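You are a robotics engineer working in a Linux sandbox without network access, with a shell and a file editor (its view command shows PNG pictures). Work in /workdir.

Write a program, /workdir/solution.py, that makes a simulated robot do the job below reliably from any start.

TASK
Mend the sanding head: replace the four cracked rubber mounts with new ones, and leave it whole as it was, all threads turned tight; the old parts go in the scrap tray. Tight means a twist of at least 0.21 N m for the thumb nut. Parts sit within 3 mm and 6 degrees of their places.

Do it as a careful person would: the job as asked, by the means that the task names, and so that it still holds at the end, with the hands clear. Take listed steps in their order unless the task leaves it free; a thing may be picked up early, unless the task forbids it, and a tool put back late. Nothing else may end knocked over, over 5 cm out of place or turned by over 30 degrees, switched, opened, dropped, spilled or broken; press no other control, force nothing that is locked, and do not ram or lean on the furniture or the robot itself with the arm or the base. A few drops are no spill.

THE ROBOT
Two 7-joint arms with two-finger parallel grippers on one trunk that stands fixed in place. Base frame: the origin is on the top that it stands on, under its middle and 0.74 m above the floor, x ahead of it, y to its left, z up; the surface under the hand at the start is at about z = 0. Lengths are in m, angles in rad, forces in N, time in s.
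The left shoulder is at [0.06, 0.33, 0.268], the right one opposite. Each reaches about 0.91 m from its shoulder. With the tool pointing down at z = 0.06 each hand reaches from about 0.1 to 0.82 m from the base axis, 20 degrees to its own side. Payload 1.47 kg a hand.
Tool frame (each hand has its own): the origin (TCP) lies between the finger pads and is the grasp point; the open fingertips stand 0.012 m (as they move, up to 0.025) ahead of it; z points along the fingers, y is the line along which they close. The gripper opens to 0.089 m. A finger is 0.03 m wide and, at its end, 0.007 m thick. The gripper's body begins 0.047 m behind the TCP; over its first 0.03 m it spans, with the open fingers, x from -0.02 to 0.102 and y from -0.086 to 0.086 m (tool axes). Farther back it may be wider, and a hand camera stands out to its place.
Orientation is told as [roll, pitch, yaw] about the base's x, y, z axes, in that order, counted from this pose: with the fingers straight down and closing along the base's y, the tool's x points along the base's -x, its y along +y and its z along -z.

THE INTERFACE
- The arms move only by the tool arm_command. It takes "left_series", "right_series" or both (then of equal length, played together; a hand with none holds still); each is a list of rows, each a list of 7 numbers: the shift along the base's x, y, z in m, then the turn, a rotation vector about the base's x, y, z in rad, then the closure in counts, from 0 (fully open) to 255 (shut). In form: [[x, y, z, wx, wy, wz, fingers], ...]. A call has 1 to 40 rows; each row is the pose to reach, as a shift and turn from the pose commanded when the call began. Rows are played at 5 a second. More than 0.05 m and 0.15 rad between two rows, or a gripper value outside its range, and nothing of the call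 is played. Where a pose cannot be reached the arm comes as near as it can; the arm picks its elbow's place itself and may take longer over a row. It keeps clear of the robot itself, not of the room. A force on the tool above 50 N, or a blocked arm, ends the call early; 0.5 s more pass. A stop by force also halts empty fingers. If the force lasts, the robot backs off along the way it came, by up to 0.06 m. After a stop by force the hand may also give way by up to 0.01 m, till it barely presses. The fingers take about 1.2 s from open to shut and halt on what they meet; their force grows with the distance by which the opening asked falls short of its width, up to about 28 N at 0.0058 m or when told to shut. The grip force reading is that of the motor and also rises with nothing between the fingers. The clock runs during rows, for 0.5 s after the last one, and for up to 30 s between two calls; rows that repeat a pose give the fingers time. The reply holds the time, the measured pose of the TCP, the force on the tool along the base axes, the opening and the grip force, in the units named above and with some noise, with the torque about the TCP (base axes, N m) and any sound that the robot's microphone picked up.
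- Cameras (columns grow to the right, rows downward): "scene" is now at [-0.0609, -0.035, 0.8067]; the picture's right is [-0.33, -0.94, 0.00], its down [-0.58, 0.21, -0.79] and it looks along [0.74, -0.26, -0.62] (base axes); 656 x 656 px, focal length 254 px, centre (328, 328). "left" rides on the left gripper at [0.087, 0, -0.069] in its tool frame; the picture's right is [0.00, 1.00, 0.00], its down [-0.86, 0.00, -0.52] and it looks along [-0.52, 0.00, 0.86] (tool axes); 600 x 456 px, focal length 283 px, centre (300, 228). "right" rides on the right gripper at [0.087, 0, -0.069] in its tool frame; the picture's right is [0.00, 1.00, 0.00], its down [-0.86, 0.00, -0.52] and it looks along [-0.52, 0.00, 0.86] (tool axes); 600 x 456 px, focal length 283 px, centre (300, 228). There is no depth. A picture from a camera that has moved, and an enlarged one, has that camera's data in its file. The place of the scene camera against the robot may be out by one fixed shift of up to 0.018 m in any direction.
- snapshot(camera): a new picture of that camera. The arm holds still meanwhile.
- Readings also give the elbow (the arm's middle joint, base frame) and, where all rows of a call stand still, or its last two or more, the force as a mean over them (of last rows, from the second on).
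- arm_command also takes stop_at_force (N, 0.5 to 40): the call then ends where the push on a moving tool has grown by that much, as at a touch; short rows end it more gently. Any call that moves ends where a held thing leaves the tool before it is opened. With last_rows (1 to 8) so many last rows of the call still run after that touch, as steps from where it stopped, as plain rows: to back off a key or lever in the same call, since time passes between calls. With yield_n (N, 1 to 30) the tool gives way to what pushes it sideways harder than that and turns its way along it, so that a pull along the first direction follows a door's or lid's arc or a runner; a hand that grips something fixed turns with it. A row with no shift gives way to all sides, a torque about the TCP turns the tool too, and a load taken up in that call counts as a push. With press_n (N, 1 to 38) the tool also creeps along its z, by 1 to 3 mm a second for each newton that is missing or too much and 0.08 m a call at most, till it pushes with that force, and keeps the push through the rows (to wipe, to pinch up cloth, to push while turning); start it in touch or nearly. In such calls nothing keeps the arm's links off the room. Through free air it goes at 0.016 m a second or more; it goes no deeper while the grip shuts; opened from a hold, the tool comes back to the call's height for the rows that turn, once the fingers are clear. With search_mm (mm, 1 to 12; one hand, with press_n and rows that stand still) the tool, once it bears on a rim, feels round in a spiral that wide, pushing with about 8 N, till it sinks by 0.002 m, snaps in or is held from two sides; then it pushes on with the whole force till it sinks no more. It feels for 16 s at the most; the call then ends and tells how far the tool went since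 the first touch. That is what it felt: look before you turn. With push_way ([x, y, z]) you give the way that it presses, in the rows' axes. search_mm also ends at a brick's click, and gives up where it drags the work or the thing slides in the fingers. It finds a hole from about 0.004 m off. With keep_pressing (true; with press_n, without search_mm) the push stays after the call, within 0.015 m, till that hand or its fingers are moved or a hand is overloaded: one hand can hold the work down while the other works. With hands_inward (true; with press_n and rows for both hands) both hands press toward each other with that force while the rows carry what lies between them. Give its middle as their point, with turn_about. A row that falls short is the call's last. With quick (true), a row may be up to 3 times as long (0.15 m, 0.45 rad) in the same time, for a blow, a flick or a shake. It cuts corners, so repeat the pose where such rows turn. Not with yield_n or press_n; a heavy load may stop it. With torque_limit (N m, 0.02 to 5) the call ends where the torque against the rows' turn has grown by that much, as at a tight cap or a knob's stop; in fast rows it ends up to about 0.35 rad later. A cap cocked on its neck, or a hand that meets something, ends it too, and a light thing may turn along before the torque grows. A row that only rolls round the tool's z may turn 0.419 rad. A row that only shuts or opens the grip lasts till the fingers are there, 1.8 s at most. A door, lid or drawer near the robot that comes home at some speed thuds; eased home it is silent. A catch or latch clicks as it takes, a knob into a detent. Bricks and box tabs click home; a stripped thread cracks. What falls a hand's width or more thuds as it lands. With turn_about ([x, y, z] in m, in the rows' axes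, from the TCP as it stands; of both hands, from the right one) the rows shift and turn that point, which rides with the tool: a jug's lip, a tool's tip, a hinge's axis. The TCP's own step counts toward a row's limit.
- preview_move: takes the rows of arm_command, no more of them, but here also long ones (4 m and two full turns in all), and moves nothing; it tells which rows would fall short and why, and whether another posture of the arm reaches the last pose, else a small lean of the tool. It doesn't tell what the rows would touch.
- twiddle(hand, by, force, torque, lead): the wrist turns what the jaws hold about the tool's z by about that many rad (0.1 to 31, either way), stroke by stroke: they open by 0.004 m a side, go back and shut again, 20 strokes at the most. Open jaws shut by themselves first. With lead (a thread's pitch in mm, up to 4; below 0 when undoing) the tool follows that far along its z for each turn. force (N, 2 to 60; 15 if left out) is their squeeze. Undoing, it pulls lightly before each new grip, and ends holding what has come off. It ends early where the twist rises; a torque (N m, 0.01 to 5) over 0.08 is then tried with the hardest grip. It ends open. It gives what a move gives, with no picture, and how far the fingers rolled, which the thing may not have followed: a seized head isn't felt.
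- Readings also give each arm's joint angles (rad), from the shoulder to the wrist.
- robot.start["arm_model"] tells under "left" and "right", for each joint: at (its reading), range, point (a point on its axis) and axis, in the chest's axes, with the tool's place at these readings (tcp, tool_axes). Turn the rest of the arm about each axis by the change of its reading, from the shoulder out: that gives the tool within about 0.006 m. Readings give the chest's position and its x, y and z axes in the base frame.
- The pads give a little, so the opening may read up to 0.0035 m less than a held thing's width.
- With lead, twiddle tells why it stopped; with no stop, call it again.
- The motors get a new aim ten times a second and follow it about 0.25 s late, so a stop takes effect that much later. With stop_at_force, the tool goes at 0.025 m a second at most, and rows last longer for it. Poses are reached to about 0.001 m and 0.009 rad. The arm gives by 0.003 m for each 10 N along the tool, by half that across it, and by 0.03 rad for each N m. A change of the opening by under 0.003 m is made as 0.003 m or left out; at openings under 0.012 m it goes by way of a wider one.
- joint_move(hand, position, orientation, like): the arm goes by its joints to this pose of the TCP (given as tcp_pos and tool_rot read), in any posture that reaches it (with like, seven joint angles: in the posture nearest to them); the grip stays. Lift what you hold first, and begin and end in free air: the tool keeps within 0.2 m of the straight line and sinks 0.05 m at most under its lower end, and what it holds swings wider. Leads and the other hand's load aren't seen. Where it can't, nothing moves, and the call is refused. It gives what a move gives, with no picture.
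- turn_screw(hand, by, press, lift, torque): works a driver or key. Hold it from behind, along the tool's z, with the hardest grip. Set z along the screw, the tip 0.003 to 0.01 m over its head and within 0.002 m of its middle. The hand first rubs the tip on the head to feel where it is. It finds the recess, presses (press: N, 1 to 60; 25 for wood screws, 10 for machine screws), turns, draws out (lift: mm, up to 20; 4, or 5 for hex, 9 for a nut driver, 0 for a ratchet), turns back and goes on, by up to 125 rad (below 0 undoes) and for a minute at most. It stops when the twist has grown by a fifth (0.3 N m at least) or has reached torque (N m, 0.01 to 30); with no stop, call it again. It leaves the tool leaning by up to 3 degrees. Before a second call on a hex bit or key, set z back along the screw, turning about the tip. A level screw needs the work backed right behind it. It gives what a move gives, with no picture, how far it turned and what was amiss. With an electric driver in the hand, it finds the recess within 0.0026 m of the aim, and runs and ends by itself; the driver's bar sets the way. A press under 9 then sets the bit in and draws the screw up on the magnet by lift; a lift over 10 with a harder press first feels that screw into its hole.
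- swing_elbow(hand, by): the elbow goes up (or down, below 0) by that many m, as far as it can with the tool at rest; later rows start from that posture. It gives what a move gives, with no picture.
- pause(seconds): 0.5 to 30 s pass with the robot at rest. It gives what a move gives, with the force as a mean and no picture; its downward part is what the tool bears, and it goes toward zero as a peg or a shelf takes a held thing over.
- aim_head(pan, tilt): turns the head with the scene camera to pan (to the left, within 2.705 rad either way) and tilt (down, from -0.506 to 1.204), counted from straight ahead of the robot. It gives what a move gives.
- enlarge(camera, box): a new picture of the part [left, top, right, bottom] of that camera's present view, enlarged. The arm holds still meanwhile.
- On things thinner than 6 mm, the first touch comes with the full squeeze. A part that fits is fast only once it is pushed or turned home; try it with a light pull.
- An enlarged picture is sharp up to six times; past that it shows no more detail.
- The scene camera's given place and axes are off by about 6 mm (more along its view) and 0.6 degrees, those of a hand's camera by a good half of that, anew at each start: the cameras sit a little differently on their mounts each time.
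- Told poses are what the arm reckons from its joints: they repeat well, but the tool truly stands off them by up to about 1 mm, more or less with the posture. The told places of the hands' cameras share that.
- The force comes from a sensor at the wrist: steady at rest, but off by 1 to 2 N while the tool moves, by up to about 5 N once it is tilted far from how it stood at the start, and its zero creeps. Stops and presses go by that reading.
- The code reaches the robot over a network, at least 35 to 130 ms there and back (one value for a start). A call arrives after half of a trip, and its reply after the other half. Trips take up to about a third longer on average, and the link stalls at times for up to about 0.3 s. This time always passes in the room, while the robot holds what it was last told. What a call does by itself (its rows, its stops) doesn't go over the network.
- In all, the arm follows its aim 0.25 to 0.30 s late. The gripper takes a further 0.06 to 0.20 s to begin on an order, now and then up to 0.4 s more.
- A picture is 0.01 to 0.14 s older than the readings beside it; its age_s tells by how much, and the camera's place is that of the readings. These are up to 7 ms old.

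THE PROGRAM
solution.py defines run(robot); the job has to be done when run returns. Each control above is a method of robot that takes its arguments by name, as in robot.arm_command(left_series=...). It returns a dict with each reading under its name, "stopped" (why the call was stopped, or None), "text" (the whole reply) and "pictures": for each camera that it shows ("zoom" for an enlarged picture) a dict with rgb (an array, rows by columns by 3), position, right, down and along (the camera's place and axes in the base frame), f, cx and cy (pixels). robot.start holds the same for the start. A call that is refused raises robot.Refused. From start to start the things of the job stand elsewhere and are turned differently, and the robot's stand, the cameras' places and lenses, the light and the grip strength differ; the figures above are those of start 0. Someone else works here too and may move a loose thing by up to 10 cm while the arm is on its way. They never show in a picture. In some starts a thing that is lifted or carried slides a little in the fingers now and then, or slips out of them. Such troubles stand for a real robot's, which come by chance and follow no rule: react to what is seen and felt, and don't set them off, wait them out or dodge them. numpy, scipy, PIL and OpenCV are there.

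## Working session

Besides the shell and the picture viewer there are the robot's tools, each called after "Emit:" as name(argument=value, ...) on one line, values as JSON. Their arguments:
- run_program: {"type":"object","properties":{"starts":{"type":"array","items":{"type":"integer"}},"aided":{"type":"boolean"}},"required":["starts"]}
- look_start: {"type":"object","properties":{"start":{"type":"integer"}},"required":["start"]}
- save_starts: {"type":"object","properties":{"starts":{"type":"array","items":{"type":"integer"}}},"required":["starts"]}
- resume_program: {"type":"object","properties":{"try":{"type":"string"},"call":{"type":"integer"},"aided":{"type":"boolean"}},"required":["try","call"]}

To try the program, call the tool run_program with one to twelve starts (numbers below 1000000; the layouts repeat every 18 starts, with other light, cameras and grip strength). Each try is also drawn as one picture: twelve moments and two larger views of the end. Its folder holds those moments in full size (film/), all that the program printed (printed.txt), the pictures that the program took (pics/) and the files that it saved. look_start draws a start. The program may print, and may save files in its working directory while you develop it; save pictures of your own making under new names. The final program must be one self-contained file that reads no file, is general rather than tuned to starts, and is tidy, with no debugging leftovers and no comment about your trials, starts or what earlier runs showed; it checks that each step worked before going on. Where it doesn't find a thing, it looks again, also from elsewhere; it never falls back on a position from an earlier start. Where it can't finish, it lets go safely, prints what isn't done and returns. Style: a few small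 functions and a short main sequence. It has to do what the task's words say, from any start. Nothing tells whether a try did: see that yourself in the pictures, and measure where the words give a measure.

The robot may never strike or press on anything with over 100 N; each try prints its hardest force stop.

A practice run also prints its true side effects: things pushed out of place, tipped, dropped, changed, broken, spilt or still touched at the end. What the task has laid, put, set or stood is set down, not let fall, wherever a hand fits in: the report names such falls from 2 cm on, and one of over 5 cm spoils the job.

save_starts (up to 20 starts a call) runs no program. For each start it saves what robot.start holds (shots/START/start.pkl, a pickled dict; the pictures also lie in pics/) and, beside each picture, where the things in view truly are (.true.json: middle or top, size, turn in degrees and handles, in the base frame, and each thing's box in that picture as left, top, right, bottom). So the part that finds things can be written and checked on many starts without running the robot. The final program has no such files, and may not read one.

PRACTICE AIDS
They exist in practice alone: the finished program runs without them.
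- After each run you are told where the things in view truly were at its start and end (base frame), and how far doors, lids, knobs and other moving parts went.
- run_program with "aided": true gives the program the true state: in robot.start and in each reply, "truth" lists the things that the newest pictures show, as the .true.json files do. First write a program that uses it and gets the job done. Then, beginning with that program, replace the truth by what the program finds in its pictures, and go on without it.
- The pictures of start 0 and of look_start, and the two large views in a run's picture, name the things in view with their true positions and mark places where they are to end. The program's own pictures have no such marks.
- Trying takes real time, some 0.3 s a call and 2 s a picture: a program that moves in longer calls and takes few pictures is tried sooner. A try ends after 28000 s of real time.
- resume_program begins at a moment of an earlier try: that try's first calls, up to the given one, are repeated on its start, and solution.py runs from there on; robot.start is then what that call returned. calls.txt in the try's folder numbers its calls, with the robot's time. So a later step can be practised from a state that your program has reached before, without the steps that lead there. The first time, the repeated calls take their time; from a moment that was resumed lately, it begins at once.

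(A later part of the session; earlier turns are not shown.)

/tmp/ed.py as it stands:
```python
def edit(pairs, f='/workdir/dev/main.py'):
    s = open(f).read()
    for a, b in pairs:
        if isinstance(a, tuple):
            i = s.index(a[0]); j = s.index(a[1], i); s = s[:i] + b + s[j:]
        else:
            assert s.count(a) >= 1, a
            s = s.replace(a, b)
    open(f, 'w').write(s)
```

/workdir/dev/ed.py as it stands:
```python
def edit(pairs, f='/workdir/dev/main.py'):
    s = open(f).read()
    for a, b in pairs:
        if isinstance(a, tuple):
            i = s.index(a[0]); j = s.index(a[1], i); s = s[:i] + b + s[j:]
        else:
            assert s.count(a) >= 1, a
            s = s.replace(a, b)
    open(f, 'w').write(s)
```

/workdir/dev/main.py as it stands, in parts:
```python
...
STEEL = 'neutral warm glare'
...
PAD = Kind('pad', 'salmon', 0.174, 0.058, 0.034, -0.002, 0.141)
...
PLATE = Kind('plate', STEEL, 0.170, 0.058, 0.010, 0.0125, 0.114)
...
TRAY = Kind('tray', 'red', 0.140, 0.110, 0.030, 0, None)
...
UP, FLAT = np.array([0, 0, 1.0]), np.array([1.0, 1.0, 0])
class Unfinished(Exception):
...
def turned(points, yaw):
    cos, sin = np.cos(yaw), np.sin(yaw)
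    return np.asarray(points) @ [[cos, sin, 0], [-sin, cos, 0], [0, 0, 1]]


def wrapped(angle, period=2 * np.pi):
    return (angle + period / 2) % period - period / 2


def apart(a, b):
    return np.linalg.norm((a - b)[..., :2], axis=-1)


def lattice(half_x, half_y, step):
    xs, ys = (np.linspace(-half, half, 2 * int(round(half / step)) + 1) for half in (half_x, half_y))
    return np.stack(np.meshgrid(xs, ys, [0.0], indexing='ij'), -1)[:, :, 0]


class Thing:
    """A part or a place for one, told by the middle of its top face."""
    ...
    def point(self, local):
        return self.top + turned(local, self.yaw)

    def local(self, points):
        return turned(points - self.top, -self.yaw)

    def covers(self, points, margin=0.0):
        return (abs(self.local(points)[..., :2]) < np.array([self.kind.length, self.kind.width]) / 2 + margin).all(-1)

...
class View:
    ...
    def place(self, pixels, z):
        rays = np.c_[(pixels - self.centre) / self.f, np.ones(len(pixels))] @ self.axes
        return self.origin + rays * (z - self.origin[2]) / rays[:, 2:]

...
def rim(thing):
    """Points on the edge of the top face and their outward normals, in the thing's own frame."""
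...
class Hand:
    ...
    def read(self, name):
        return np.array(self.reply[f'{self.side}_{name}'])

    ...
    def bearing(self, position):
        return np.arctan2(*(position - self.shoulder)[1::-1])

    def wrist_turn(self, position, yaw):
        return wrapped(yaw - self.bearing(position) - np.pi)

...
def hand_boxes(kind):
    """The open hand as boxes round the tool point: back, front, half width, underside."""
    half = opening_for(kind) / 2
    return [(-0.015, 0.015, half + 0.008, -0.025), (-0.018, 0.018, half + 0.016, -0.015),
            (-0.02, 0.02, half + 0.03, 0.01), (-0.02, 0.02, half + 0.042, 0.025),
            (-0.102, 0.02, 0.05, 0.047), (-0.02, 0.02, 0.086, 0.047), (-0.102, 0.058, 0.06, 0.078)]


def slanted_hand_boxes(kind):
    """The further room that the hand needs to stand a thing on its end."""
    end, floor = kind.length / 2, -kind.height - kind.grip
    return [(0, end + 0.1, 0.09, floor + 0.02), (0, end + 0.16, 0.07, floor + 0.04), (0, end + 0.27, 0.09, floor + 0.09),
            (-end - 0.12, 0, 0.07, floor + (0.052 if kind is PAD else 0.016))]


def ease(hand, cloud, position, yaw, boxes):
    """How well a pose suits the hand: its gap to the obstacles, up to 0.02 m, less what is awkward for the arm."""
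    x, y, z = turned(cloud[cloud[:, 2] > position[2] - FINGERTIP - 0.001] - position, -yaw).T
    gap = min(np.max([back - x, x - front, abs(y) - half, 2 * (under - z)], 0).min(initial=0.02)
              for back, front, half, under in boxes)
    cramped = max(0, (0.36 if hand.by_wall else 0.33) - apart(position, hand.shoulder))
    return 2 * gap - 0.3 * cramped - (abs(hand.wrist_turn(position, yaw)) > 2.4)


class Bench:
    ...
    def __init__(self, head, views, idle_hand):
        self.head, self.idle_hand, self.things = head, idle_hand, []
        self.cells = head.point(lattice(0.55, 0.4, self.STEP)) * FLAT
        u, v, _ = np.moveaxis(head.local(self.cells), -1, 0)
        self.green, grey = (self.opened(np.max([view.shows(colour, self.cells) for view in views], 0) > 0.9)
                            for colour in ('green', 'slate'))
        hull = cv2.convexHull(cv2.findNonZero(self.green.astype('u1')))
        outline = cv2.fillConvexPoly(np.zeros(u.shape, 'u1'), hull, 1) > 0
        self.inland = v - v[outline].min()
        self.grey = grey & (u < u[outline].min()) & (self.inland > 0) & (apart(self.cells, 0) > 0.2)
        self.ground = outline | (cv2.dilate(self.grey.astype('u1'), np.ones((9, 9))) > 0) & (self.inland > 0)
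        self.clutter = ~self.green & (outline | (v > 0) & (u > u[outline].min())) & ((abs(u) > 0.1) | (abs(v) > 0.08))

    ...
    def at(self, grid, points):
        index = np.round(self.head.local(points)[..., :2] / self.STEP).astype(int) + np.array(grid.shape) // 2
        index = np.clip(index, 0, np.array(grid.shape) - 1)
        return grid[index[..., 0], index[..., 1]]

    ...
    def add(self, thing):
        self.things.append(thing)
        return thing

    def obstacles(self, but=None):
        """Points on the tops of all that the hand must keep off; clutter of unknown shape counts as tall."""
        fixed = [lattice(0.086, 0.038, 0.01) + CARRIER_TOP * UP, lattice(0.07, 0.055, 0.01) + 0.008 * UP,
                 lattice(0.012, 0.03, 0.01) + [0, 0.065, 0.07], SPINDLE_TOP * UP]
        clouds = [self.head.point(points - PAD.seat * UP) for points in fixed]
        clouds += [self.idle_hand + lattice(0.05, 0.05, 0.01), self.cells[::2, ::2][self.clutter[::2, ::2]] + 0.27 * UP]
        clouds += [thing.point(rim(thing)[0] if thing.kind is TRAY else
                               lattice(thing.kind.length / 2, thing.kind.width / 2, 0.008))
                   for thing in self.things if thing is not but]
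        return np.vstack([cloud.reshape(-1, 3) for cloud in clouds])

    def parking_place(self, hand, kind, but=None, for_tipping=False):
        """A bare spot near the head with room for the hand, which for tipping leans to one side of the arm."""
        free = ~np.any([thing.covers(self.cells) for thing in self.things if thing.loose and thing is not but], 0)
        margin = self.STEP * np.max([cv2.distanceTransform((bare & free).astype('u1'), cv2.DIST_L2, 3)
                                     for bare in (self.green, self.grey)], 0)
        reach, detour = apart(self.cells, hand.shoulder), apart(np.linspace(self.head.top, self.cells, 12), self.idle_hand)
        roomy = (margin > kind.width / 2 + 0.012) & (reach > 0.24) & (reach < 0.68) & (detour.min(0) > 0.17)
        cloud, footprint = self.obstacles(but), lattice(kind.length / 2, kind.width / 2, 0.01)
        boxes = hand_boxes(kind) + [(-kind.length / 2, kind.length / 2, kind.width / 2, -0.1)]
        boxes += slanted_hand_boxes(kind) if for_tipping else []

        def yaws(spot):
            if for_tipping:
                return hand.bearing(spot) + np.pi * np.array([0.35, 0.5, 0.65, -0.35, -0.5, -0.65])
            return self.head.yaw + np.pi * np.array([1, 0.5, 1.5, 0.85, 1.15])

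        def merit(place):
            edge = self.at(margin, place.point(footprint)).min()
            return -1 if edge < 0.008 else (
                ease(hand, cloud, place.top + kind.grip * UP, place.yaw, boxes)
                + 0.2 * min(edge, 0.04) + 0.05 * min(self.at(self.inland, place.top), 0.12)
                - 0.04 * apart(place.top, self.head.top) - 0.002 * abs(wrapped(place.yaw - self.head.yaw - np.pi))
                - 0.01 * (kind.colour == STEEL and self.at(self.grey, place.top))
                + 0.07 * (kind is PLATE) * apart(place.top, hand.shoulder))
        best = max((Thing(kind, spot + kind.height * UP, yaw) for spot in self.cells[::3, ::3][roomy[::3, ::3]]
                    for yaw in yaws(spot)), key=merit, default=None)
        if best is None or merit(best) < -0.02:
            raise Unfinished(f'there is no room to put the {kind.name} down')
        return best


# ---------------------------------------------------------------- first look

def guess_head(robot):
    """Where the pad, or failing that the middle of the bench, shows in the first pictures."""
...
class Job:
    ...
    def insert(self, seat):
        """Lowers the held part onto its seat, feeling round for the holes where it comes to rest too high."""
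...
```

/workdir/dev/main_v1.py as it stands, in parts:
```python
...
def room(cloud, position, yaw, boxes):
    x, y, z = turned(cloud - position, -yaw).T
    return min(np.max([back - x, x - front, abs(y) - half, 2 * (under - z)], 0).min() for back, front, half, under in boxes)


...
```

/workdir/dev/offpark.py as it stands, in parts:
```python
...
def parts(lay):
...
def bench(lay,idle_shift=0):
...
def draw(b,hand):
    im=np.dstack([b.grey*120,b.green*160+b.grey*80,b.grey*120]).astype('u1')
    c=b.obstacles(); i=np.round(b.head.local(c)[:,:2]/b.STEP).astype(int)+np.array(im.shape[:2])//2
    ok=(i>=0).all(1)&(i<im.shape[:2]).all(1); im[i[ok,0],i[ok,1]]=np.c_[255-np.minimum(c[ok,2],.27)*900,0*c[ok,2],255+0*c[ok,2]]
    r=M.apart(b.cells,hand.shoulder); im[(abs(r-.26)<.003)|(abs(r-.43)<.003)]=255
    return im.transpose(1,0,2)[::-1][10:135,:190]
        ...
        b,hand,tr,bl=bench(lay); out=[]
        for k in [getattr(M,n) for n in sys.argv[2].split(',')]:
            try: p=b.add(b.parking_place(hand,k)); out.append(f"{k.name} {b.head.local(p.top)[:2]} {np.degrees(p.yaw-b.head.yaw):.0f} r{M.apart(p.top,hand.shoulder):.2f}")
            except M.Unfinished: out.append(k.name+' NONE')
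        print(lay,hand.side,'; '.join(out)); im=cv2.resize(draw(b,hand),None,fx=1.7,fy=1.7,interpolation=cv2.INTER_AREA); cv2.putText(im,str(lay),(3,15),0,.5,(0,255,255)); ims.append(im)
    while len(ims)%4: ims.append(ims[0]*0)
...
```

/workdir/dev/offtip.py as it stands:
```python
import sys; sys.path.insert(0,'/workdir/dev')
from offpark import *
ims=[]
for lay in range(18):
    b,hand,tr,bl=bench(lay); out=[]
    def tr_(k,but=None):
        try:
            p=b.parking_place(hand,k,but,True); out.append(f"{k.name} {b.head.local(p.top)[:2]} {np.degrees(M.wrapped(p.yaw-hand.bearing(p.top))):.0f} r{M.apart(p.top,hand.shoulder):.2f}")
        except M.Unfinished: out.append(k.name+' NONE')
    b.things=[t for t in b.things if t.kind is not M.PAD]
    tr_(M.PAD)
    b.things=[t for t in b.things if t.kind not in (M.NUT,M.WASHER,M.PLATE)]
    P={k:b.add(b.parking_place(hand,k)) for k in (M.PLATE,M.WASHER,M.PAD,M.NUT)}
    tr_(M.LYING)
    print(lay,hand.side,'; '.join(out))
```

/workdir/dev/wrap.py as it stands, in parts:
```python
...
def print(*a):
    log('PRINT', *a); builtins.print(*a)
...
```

View /tmp/m.png

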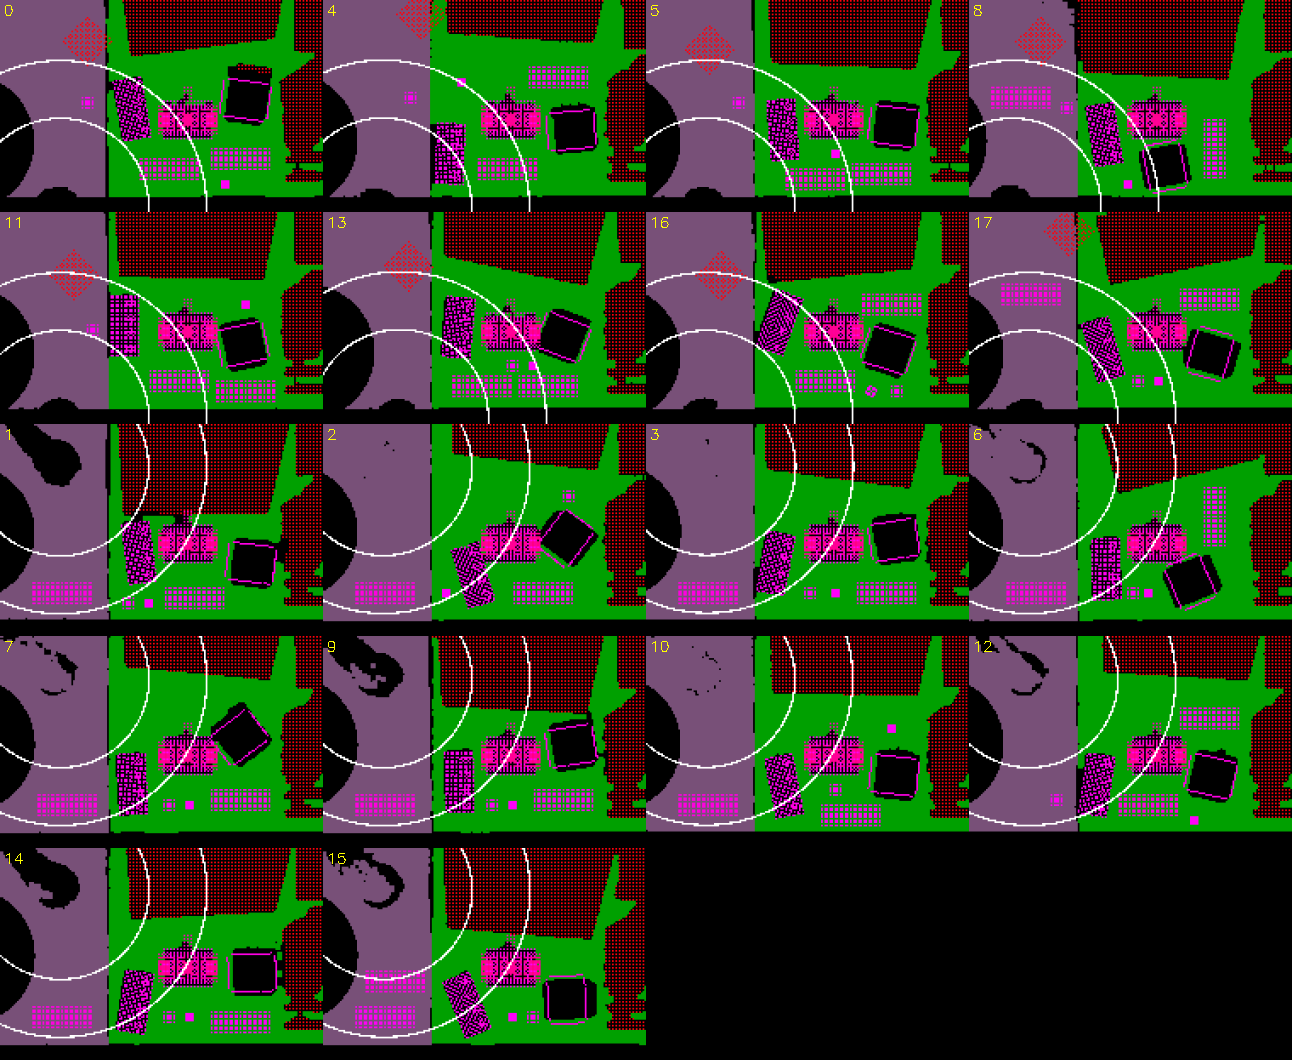

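```bash
cd /workdir; python3 - <<'P'
import sys; sys.path.insert(0,'dev')
from ed import edit
edit([
(("    def parking_place(self","\n\n# ---------------------------------------------------------------- first look"),'''    def margins(self, but):
        """How far the ground lies bare round each cell."""
        free = ~np.any([thing.covers(self.cells) for thing in self.things if thing.loose and thing is not but], 0)
        return self.STEP * np.max([cv2.distanceTransform((bare & free).astype('u1'), cv2.DIST_L2, 3)
                                   for bare in (self.green, self.grey)], 0)

    def merits(self, hand, places, but, for_tipping=False):
        """How good the places are for a part: bare, roomy for the hand, away from the edge and near the head."""
        kind, margins, cloud = places[0].kind, self.margins(but), self.obstacles(but)
        footprint = lattice(kind.length / 2, kind.width / 2, 0.01)
        boxes = hand_boxes(kind) + [(-kind.length / 2, kind.length / 2, kind.width / 2, -0.1)]
        boxes += slanted_hand_boxes(kind) if for_tipping else []

        def merit(place):
            edge = self.at(margins, place.point(footprint)).min()
            return -1 if edge < 0.008 else (
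                ease(hand, cloud, place.top + kind.grip * UP, place.yaw, boxes)
                + 0.2 * min(edge, 0.04) + 0.1 * min(self.at(self.inland, place.top), 0.1)
                - 0.02 * apart(place.top, self.head.top) - 0.002 * abs(wrapped(place.yaw - self.head.yaw - np.pi))
                - 0.01 * (kind.colour == STEEL and self.at(self.grey, place.top)))
        return np.array([merit(place) for place in places])

    def parking_place(self, hand, kind, but=None, for_tipping=False, pull=np.zeros(3)):
        """The best place within reach. For tipping, the hand has to lean across the arm, and by a wall, forward."""
        reach, detour = apart(self.cells, hand.shoulder), apart(np.linspace(self.head.top, self.cells, 12), self.idle_hand)
        roomy = (self.margins(but) > kind.width / 2 + 0.012) & (reach > 0.24) & (reach < 0.68) & (detour.min(0) > 0.17)
        turns = [0.35, 0.5, 0.65] + [-0.35, -0.5, -0.65] * (not hand.by_wall) if for_tipping else [1, 0.5, 1.5, 0.85, 1.15]
        places = [Thing(kind, spot + kind.height * UP, (hand.bearing(spot) if for_tipping else self.head.yaw) + turn * np.pi)
                  for spot in self.cells[::3, ::3][roomy[::3, ::3]] for turn in turns]
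        if not places or (merits := self.merits(hand, places, but, for_tipping)).max() < -0.02:
            raise Unfinished(f'there is no room to put the {kind.name} down')
        return places[np.argmax(merits + [pull @ place.top for place in places])]

    def parking_plan(self, hand, kinds):
        """Places for all the parts. The first is drawn to one side or another, to see what that leaves for the rest."""
        plans, known = [], len(self.things)
        for pull in turned([[0, 0, 0], [0.1, 0, 0], [-0.1, 0, 0], [0, 0.1, 0], [0, -0.3, 0]], self.head.yaw):
            with suppress(Unfinished):
                plans.append([self.add(self.parking_place(hand, kind, pull=pull * (kind is kinds[0]))) for kind in kinds])
                plans[-1].append(sum(self.merits(hand, [place], place)[0] for place in plans[-1]))
            del self.things[known:]
        if not plans:
            raise Unfinished('there is no room to put the parts down')
        return max(plans, key=lambda plan: plan[-1])[:-1]
'''),
("return 2 * gap - 0.3 * cramped","return 2 * gap - 0.25 * cramped"),
])
s=open('dev/offpark.py').read()
i=s.index("        for k in [getattr"); j=s.index("        print(lay,hand.side")
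s=s[:i]+"""        import time; t0=time.time(); P=[b.add(p) for p in b.parking_plan(hand,[getattr(M,n) for n in sys.argv[2].split(',')])]
        out=[f"{p.kind.name} {b.head.local(p.top)[:2]} {np.degrees(p.yaw-b.head.yaw):.0f} r{M.apart(p.top,hand.shoulder):.2f} m{1e3*b.merits(hand,[p],p)[0]:.0f}" for p in P]+['%.0fs'%(time.time()-t0)]
"""+s[j:]
open('dev/offpark.py','w').write(s)
P
python3 dev/offpark.py 0,4,5,8,11,13,16,17,1,2,3,6,7,9,10,12,14,15 PLATE,PAD,WASHER,NUT
```

```text
0 right plate [-0.06 -0.16] 180 r0.33 m51; pad [ 0.15 -0.11] 180 r0.55 m53; washer [ 0.1  -0.19] 90 r0.47 m41; nut [-0.42  0.08] 180 r0.34 m50; 4s
4 right plate [0.14 0.12] 180 r0.64 m54; pad [-0.01 -0.15] 180 r0.38 m53; washer [-0.15  0.11] 180 r0.43 m54; nut [-0.3   0.08] 180 r0.34 m52; 8s
5 right plate [ 0.02 -0.15] 180 r0.41 m53; pad [-0.3  0.4] 270 r0.65 m40; washer [ 0.15 -0.14] 180 r0.54 m51; nut [-0.28  0.05] 180 r0.32 m48; 4s
8 right plate [ 0.17 -0.09] 90 r0.62 m51; pad [-0.4   0.07] 180 r0.32 m47; washer [-0.09 -0.19] 180 r0.35 m45; nut [-0.27  0.04] 180 r0.33 m48; 4s
11 right plate [-0.06 -0.15] 180 r0.34 m53; pad [ 0.17 -0.18] 180 r0.55 m40; washer [0.17 0.08] 90 r0.64 m49; nut [-0.28  0.  ] 180 r0.28 m37; 3s
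13 right plate [ 0.01 -0.15] 180 r0.35 m53; pad [-0.31 -0.01] 270 r0.24 m6; washer [ 0.15 -0.16] 180 r0.49 m50; nut [-0.39  0.02] 180 r0.28 m32; 3s
16 right plate [-0.06 -0.14] 180 r0.34 m53; pad [0.17 0.08] 180 r0.64 m25; washer [ 0.08 -0.17] 180 r0.46 m49; nut [ 0.15 -0.18] 90 r0.54 m43; 3s
17 right plate [ 0.01 -0.18] 180 r0.39 m44; pad [-0.37  0.11] 180 r0.37 m50; washer [0.17 0.08] 90 r0.64 m51; nut [-0.5   0.17] 180 r0.45 m47; 6s
1 left plate [ 0.02 -0.16] 180 r0.55 m49; pad [-0.37 -0.15] 180 r0.37 m48; washer [-0.12 -0.17] 180 r0.48 m48; nut [-0.18 -0.17] 180 r0.45 m45; 4s
2 left plate [ 0.08 -0.15] 180 r0.59 m53; pad [-0.37 -0.13] 180 r0.36 m48; washer [-0.19 -0.15] 180 r0.41 m50; nut [0.17 0.14] 90 r0.55 m48; 7s
3 left plate [ 0.15 -0.15] 180 r0.65 m51; pad [-0.37 -0.13] 180 r0.36 m48; washer [ 0.   -0.15] 180 r0.53 m53; nut [-0.07 -0.15] 180 r0.48 m52; 6s
6 left plate [0.17 0.08] 90 r0.57 m49; pad [-0.36 -0.13] 180 r0.36 m48; washer [-0.03 -0.14] 180 r0.51 m53; nut [-0.49 -0.16] 180 r0.40 m43; 6s
7 left plate [ 0.15 -0.13] 180 r0.64 m53; pad [-0.36 -0.13] 180 r0.36 m48; washer [ 0.01 -0.14] 180 r0.53 m53; nut [-0.05 -0.15] 180 r0.49 m52; 7s
9 left plate [ 0.15 -0.13] 180 r0.64 m53; pad [-0.37 -0.13] 180 r0.36 m48; washer [ 0.01 -0.15] 180 r0.53 m53; nut [-0.06 -0.14] 180 r0.49 m52; 5s
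10 left plate [ 0.02 -0.16] 180 r0.55 m47; pad [-0.37 -0.13] 180 r0.36 m48; washer [0.17 0.08] 90 r0.56 m51; nut [ 0.17 -0.18] 90 r0.68 m43; 6s
12 left plate [0.14 0.12] 180 r0.52 m52; pad [-0.03 -0.14] 180 r0.51 m50; washer [ 0.14 -0.18] 90 r0.65 m44; nut [-0.3  -0.13] 180 r0.36 m51; 7s
14 left plate [ 0.15 -0.16] 180 r0.65 m49; pad [-0.37 -0.13] 180 r0.36 m48; washer [ 0.   -0.14] 180 r0.53 m53; nut [-0.06 -0.14] 180 r0.49 m52; 5s
15 left plate [-0.54 -0.18] 180 r0.43 m26; pad [-0.36 -0.13] 153 r0.36 m46; washer [ 0.   -0.14] 180 r0.53 m53; nut [ 0.06 -0.14] 180 r0.57 m49; 4s
```

View /tmp/m.png

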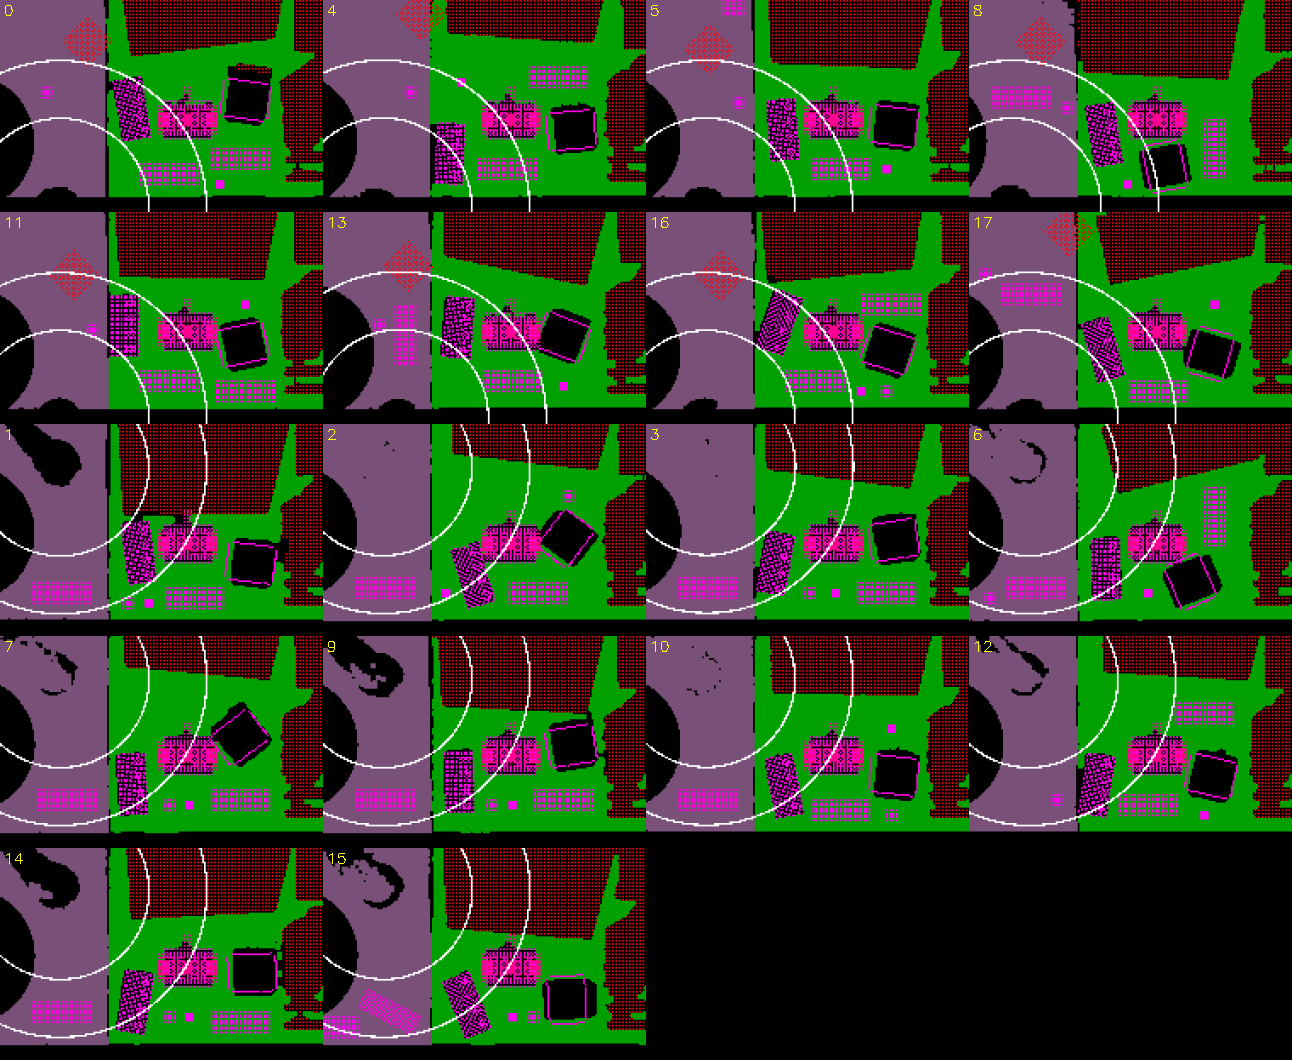

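```bash
cd /workdir; python3 - <<'P'
import sys; sys.path.insert(0,'dev')
from ed import edit
edit([
(("    def margins(self, but):","\n\n# ---------------------------------------------------------------- first look"),'''    def parking_place(self, hand, kind, but=None, for_tipping=False):
        """A bare spot near the head with room for the hand. The plate goes to the far end, which leaves more room."""
        free = ~np.any([thing.covers(self.cells) for thing in self.things if thing.loose and thing is not but], 0)
        margin = self.STEP * np.max([cv2.distanceTransform((bare & free).astype('u1'), cv2.DIST_L2, 3)
                                     for bare in (self.green, self.grey)], 0)
        reach, detour = apart(self.cells, hand.shoulder), apart(np.linspace(self.head.top, self.cells, 12), self.idle_hand)
        roomy = (margin > kind.width / 2 + 0.012) & (reach > 0.24) & (reach < 0.66) & (detour.min(0) > 0.17)
        cloud, footprint = self.obstacles(but), lattice(kind.length / 2, kind.width / 2, 0.01)
        boxes = hand_boxes(kind) + [(-kind.length / 2, kind.length / 2, kind.width / 2, -0.1)]
        boxes += slanted_hand_boxes(kind) if for_tipping else []

        def yaws(spot):
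            if for_tipping:  # the hand leans across the arm, and never back toward the wall
                return hand.bearing(spot) + np.pi * np.array([0.35, 0.5, 0.65] + [-0.35, -0.5, -0.65] * (not hand.by_wall))
            return self.head.yaw + np.pi * np.array([1, 0.5, 1.5, 0.85, 1.15])

        def merit(place):
            edge = self.at(margin, place.point(footprint)).min()
            return -1 if edge < 0.008 else (
                ease(hand, cloud, place.top + kind.grip * UP, place.yaw, boxes)
                + 0.2 * min(edge, 0.04) + 0.05 * min(self.at(self.inland, place.top), 0.12)
                - 0.04 * apart(place.top, self.head.top) - 0.002 * abs(wrapped(place.yaw - self.head.yaw - np.pi))
                - 0.01 * (kind.colour == STEEL and self.at(self.grey, place.top))
                + 0.07 * (kind is PLATE) * apart(place.top, hand.shoulder))
        best = max((Thing(kind, spot + kind.height * UP, yaw) for spot in self.cells[::3, ::3][roomy[::3, ::3]]
                    for yaw in yaws(spot)), key=merit, default=None)
        if best is None or merit(best) < -0.03:
            raise Unfinished(f'there is no room to put the {kind.name} down')
        self.dev_merit = merit(best)
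        return best
'''),
("(self.inland > 0) & (apart(self.cells, 0) > 0.2)","(self.inland > 0) & (v < 0.2) & (apart(self.cells, 0) > 0.2)"),
("""        clouds += [thing.point(rim(thing)[0] if thing.kind is TRAY else
                               lattice(thing.kind.length / 2, thing.kind.width / 2, 0.008))
                   for thing in self.things if thing is not but]
""","""        for thing in set(self.things) - {but}:
            kind = thing.kind
            clouds.append(thing.point(rim(thing)[0] if kind is TRAY else lattice(kind.length / 2, kind.width / 2, 0.008)))
            if thing.loose and kind in (PAD, PLATE):  # room for the fingers that will fetch it
                clouds.append(thing.point(lattice(0.012, kind.width / 2 + 0.016, 0.008)))
"""),
("return 2 * gap - 0.25 * cramped","return 2 * gap - 0.2 * cramped"),
])
s=open('dev/offpark.py').read()
i=s.index("        import time;"); j=s.index("        print(lay,hand.side")
s=s[:i]+"""        for k in [getattr(M,n) for n in sys.argv[2].split(',')]:
            try: p=b.add(b.parking_place(hand,k)); out.append(f"{k.name} {b.head.local(p.top)[:2]} {np.degrees(p.yaw-b.head.yaw):.0f} r{M.apart(p.top,hand.shoulder):.2f} m{1e3*getattr(b,'dev_merit',0):.0f}")
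            except M.Unfinished: out.append(k.name+' NONE')
"""+s[j:]
open('dev/offpark.py','w').write(s)
P
python3 dev/offpark.py 0,4,5,8,11,13,16,17,1,2,3,6,7,9,10,12,14,15 PLATE,PAD,WASHER,NUT; python3 dev/offtip.py
```

```text
0 right plate [ 0.15 -0.11] 180 r0.55 m83; pad [-0.06 -0.15] 180 r0.34 m45; washer [-0.3   0.05] 180 r0.32 m29; nut [-0.37  0.06] 180 r0.32 m37
4 right plate [0.14 0.12] 180 r0.64 m91; pad [-0.01 -0.15] 180 r0.38 m46; washer [-0.15  0.11] 180 r0.43 m47; nut [-0.3   0.07] 180 r0.33 m42
5 right plate [ 0.14 -0.16] 180 r0.52 m78; pad [-0.06 -0.18] 180 r0.33 m39; washer [ 0.02 -0.1 ] 90 r0.42 m32; nut [-0.28  0.05] 180 r0.32 m39
8 right plate [ 0.17 -0.09] 90 r0.62 m86; pad [-0.4   0.07] 180 r0.32 m36; washer [-0.09 -0.19] 180 r0.35 m39; nut [-0.27  0.04] 180 r0.33 m39
11 right plate [-0.03 -0.15] 180 r0.37 m72; pad [ 0.17 -0.18] 180 r0.55 m33; washer [0.17 0.08] 90 r0.64 m41; nut [-0.28  0.  ] 180 r0.28 m30
13 right plate [ 0.11 -0.16] 180 r0.45 m73; pad [-0.09 -0.16] 180 r0.26 m27; washer [ 0.01 -0.1 ] 90 r0.37 m26; nut [-0.3   0.02] 153 r0.28 m30
16 right plate [-0.02 -0.15] 180 r0.37 m71; pad [-0.34 -0.01] 207 r0.25 m18; washer [0.17 0.08] 90 r0.64 m43; nut [ 0.11 -0.18] 153 r0.49 m38
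17 right plate [0.15 0.09] 180 r0.64 m66; pad [-0.37  0.11] 180 r0.37 m39; washer [ 0.01 -0.15] 180 r0.40 m46; nut [-0.06 -0.14] 180 r0.34 m43
1 left plate [ 0.02 -0.16] 180 r0.55 m81; pad [-0.37 -0.15] 180 r0.37 m36; washer [-0.12 -0.17] 180 r0.48 m42; nut [-0.18 -0.17] 180 r0.45 m37
2 left plate [ 0.1  -0.15] 180 r0.60 m87; pad [-0.37 -0.15] 180 r0.37 m36; washer [-0.19 -0.15] 180 r0.41 m41; nut [0.17 0.14] 90 r0.55 m39
3 left plate [ 0.15 -0.15] 180 r0.65 m88; pad [-0.37 -0.13] 180 r0.36 m36; washer [ 0.   -0.15] 180 r0.53 m46; nut [-0.07 -0.15] 180 r0.48 m45
6 left plate [0.17 0.08] 90 r0.57 m81; pad [-0.36 -0.13] 180 r0.36 m36; washer [-0.03 -0.14] 180 r0.51 m46; nut [-0.07 -0.15] 180 r0.48 m31
7 left plate [ 0.15 -0.13] 180 r0.64 m89; pad [-0.36 -0.13] 180 r0.36 m36; washer [ 0.01 -0.14] 180 r0.53 m46; nut [-0.05 -0.15] 180 r0.49 m44
9 left plate [ 0.15 -0.13] 180 r0.64 m89; pad [-0.37 -0.15] 180 r0.37 m36; washer [ 0.01 -0.15] 180 r0.53 m46; nut [-0.06 -0.14] 180 r0.49 m44
10 left plate [ 0.05 -0.18] 180 r0.58 m80; pad [-0.37 -0.13] 180 r0.36 m36; washer [0.17 0.08] 90 r0.56 m43; nut [-0.02 -0.1 ] 90 r0.48 m31
12 left plate [0.15 0.11] 180 r0.54 m82; pad [-0.03 -0.14] 180 r0.51 m43; washer [ 0.11 -0.19] 180 r0.64 m37; nut [-0.3  -0.13] 180 r0.36 m40
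14 left plate [ 0.15 -0.16] 180 r0.65 m87; pad [-0.37 -0.15] 180 r0.37 m36; washer [ 0.   -0.14] 180 r0.53 m46; nut [-0.06 -0.14] 180 r0.49 m44
15 left plate [-0.37 -0.15] 180 r0.37 m52; pad [-0.28 -0.01] 90 r0.25 m12; washer [ 0.   -0.14] 180 r0.53 m46; nut [ 0.06 -0.14] 180 r0.57 m41
0 right pad [-0.37  0.06] 63 r0.32; lying mount [-0.45  0.08] 117 r0.34
1 left pad [-0.39 -0.13] 63 r0.35; lying mount [-0.14 -0.19] 63 r0.47
2 left pad [-0.37 -0.16] 90 r0.39; lying mount [-0.31 -0.01] 63 r0.24
3 left pad [-0.45 -0.16] 117 r0.39; lying mount [-0.01 -0.16] 63 r0.53
4 right pad [-0.37  0.11] 90 r0.36; lying mount [-0.37  0.08] 90 r0.33
5 right pad [-0.34  0.02] 90 r0.28; lying mount [-0.45  0.03] -117 r0.30
6 left pad [-0.42 -0.16] 90 r0.39; lying mount [-0.55 -0.18] 63 r0.44
7 left pad [-0.45 -0.15] 117 r0.38; lying mount [-0.04 -0.21] 90 r0.54
8 right pad [-0.37  0.05] 90 r0.31; lying mount [ 0.2  -0.19] 90 r0.63
9 left pad [-0.42 -0.16] 90 r0.39; lying mount [ 0.12 -0.19] 117 r0.65
10 left pad [-0.42 -0.16] 90 r0.39; lying mount [-0.3  -0.01] 63 r0.25
11 right pad [-0.36 -0.01] 117 r0.25; lying mount [ 0.06 -0.21] -63 r0.44
12 left pad [-0.46 -0.16] 117 r0.39; lying mount [-0.01 -0.19] 63 r0.55
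13 right pad NONE; lying mount [-0.35  0.02] -117 r0.27
14 left pad [-0.45 -0.15] 117 r0.38; lying mount [ 0.01 -0.16] 63 r0.54
15 left pad [-0.4  -0.16] 90 r0.39; lying mount [-0.51 -0.18] 117 r0.42
16 right pad [-0.34 -0.01] 117 r0.25; lying mount [-0.16 -0.15] -63 r0.24
17 right pad [-0.37  0.11] 90 r0.37; lying mount [-0.55  0.17] 117 r0.46
```

View /tmp/m.png

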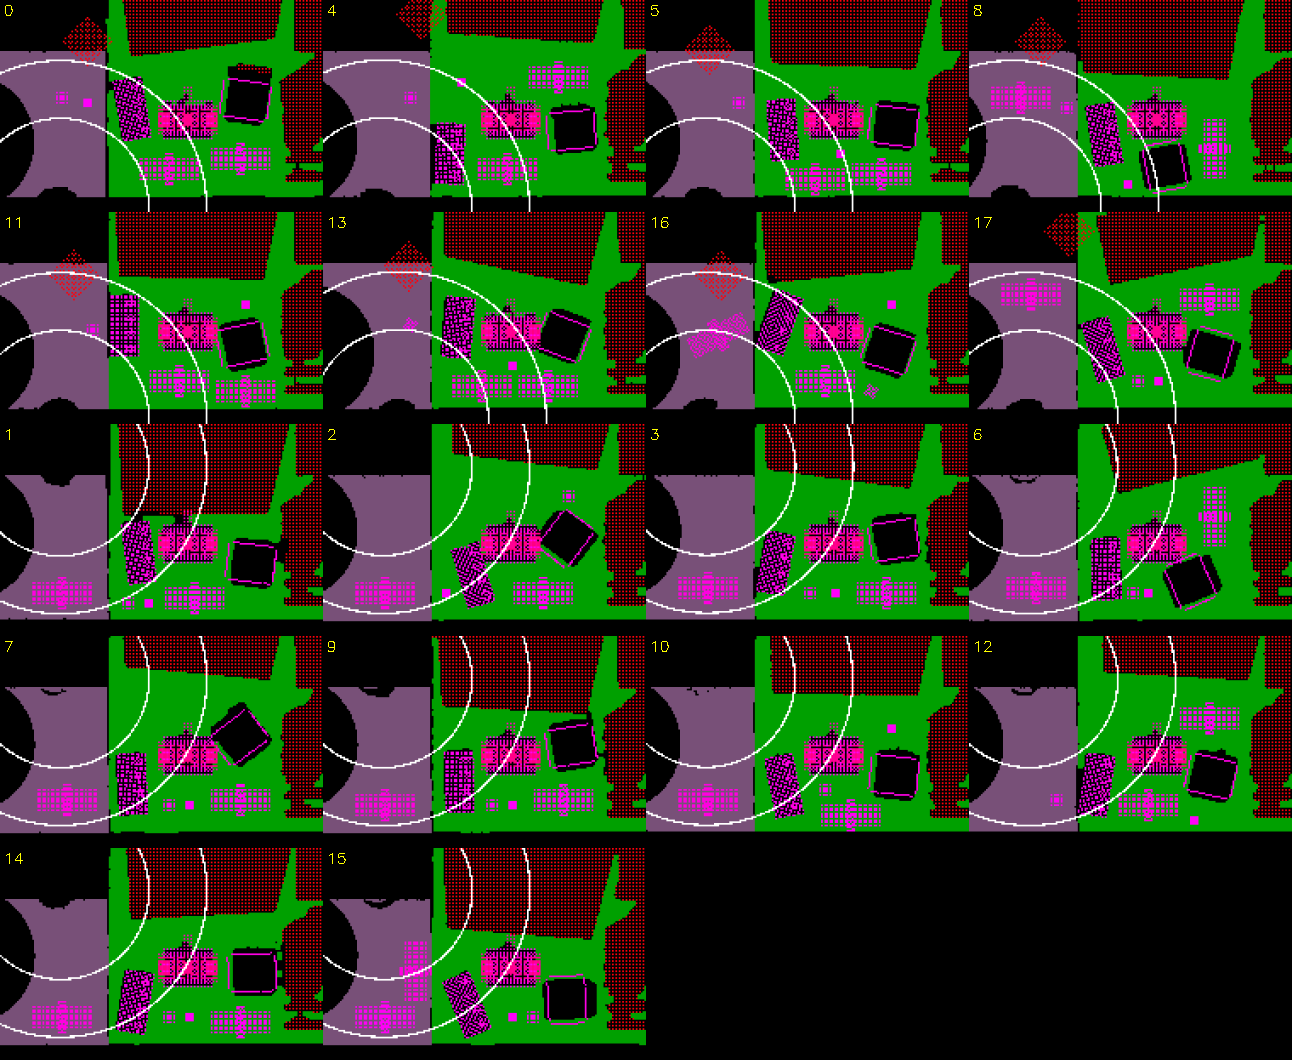

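```bash
cd /workdir; grep -h park runs/021_start33/log.txt runs/017_start33/log.txt; cat > /tmp/t.py <<'P'
import sys; sys.path.insert(0,'/workdir/dev')
from offpark import *
b,hand,tr,bl=bench(15)
im=np.dstack([b.grey*120,b.green*160+b.grey*80,b.grey*120]).astype('u1').transpose(1,0,2)[::-1]
cv2.imwrite('/tmp/m.png',np.hstack([cv2.resize(im[10:135,:190],None,fx=3,fy=3,interpolation=0),cv2.resize(draw(b,hand),None,fx=3,fy=3,interpolation=0)]))
P
python3 /tmp/t.py
```

```text
park plate [-0.37 -0.13] 180 r 0.35
park washer [ 0.005 -0.145] 180 r 0.53
park pad [-0.34  -0.025] 180 r 0.25
park nut [-0.205 -0.145] 207 r 0.41
park plate [-0.31 -0.07] 90 r 0.30
park washer [ 0.005 -0.16 ] 180 r 0.54
park pad [-0.415 -0.115] 90 r 0.34
park nut [ 0.005 -0.1  ] 90 r 0.50
```

View /tmp/m.png

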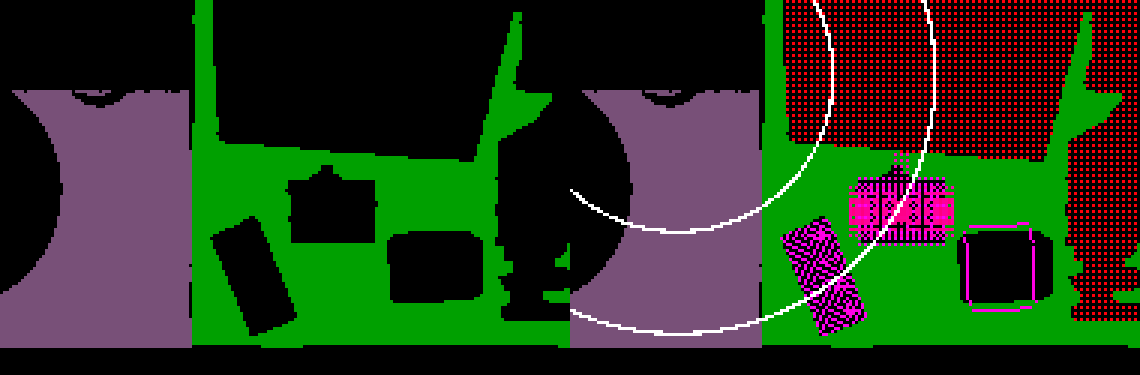

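```bash
cd /workdir; python3 - <<'P'
import sys; sys.path.insert(0,'dev')
from ed import edit
edit([
("- 0.002 * abs(wrapped(place.yaw - self.head.yaw - np.pi))","- 0.004 * abs(hand.wrist_turn(place.top, place.yaw))"),
])
P
python3 dev/offpark.py 0,4,5,8,11,13,16,17,1,2,3,6,7,9,10,12,14,15 PLATE,PAD,WASHER,NUT
```

```text
0 right plate [ 0.15 -0.11] 180 r0.55 m82; pad [-0.06 -0.15] 180 r0.34 m44; washer [-0.42  0.08] 270 r0.34 m27; nut [-0.3   0.03] 270 r0.30 m35
4 right plate [0.14 0.12] 180 r0.64 m89; pad [-0.01 -0.15] 180 r0.38 m45; washer [-0.13  0.11] 270 r0.44 m45; nut [-0.19  0.08] 207 r0.38 m41
5 right plate [ 0.14 -0.16] 180 r0.52 m77; pad [-0.06 -0.18] 180 r0.33 m38; washer [ 0.02 -0.1 ] 90 r0.42 m28; nut [-0.3   0.05] 207 r0.32 m36
8 right plate [ 0.17 -0.09] 270 r0.62 m84; pad [-0.31  0.03] 270 r0.31 m36; washer [-0.09 -0.19] 180 r0.35 m38; nut [-0.46  0.07] 270 r0.32 m33
11 right plate [-0.03 -0.15] 180 r0.37 m71; pad [ 0.17 -0.18] 180 r0.55 m32; washer [0.17 0.08] 90 r0.64 m36; nut [-0.28  0.  ] 180 r0.28 m25
13 right plate [ 0.11 -0.16] 180 r0.45 m73; pad [-0.09 -0.16] 180 r0.26 m25; washer [ 0.01 -0.1 ] 90 r0.37 m21; nut [-0.31  0.02] 207 r0.27 m26
16 right plate [-0.02 -0.15] 180 r0.37 m70; pad [0.17 0.08] 180 r0.64 m15; washer [ 0.11 -0.18] 180 r0.49 m39; nut [ 0.18 -0.18] 270 r0.57 m29
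17 right plate [ 0.01 -0.18] 180 r0.39 m65; pad [-0.31  0.08] 270 r0.34 m40; washer [0.17 0.08] 90 r0.64 m38; nut [-0.41  0.14] 270 r0.40 m36
1 left plate [ 0.02 -0.16] 180 r0.55 m78; pad [-0.3  -0.11] 90 r0.35 m34; washer [-0.13 -0.16] 90 r0.46 m39; nut [-0.41 -0.13] 90 r0.36 m34
2 left plate [ 0.15 -0.16] 180 r0.66 m84; pad [-0.3  -0.11] 90 r0.35 m36; washer [ 0.01 -0.16] 153 r0.54 m43; nut [0.17 0.14] 90 r0.55 m37
3 left plate [ 0.15 -0.15] 180 r0.65 m86; pad [-0.31 -0.1 ] 90 r0.33 m34; washer [-0.01 -0.11] 90 r0.50 m45; nut [-0.09 -0.16] 153 r0.48 m42
6 left plate [0.17 0.08] 90 r0.57 m79; pad [-0.3  -0.12] 90 r0.35 m35; washer [-0.04 -0.13] 90 r0.49 m44; nut [-0.03 -0.19] 90 r0.54 m35
7 left plate [ 0.15 -0.13] 180 r0.64 m87; pad [-0.3  -0.11] 90 r0.35 m36; washer [-0.01 -0.11] 90 r0.50 m46; nut [-0.07 -0.15] 180 r0.48 m41
9 left plate [ 0.15 -0.13] 180 r0.64 m87; pad [-0.3  -0.11] 90 r0.35 m35; washer [-0.01 -0.11] 90 r0.50 m46; nut [-0.03 -0.17] 90 r0.53 m39
10 left plate [ 0.05 -0.18] 180 r0.58 m77; pad [-0.3  -0.11] 90 r0.35 m35; washer [0.17 0.08] 90 r0.56 m41; nut [-0.42 -0.13] 90 r0.36 m34
12 left plate [0.15 0.11] 180 r0.54 m81; pad [-0.03 -0.14] 180 r0.51 m40; washer [ 0.14 -0.18] 90 r0.65 m37; nut [-0.3  -0.13] 90 r0.36 m39
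14 left plate [ 0.15 -0.16] 180 r0.65 m84; pad [-0.3  -0.11] 90 r0.35 m36; washer [-0.01 -0.11] 90 r0.50 m46; nut [-0.07 -0.15] 180 r0.48 m41
15 left plate [-0.3  -0.11] 90 r0.35 m50; pad [-0.42 -0.13] 90 r0.36 m23; washer [-0.01 -0.12] 90 r0.50 m46; nut [ 0.03 -0.16] 153 r0.56 m43
```

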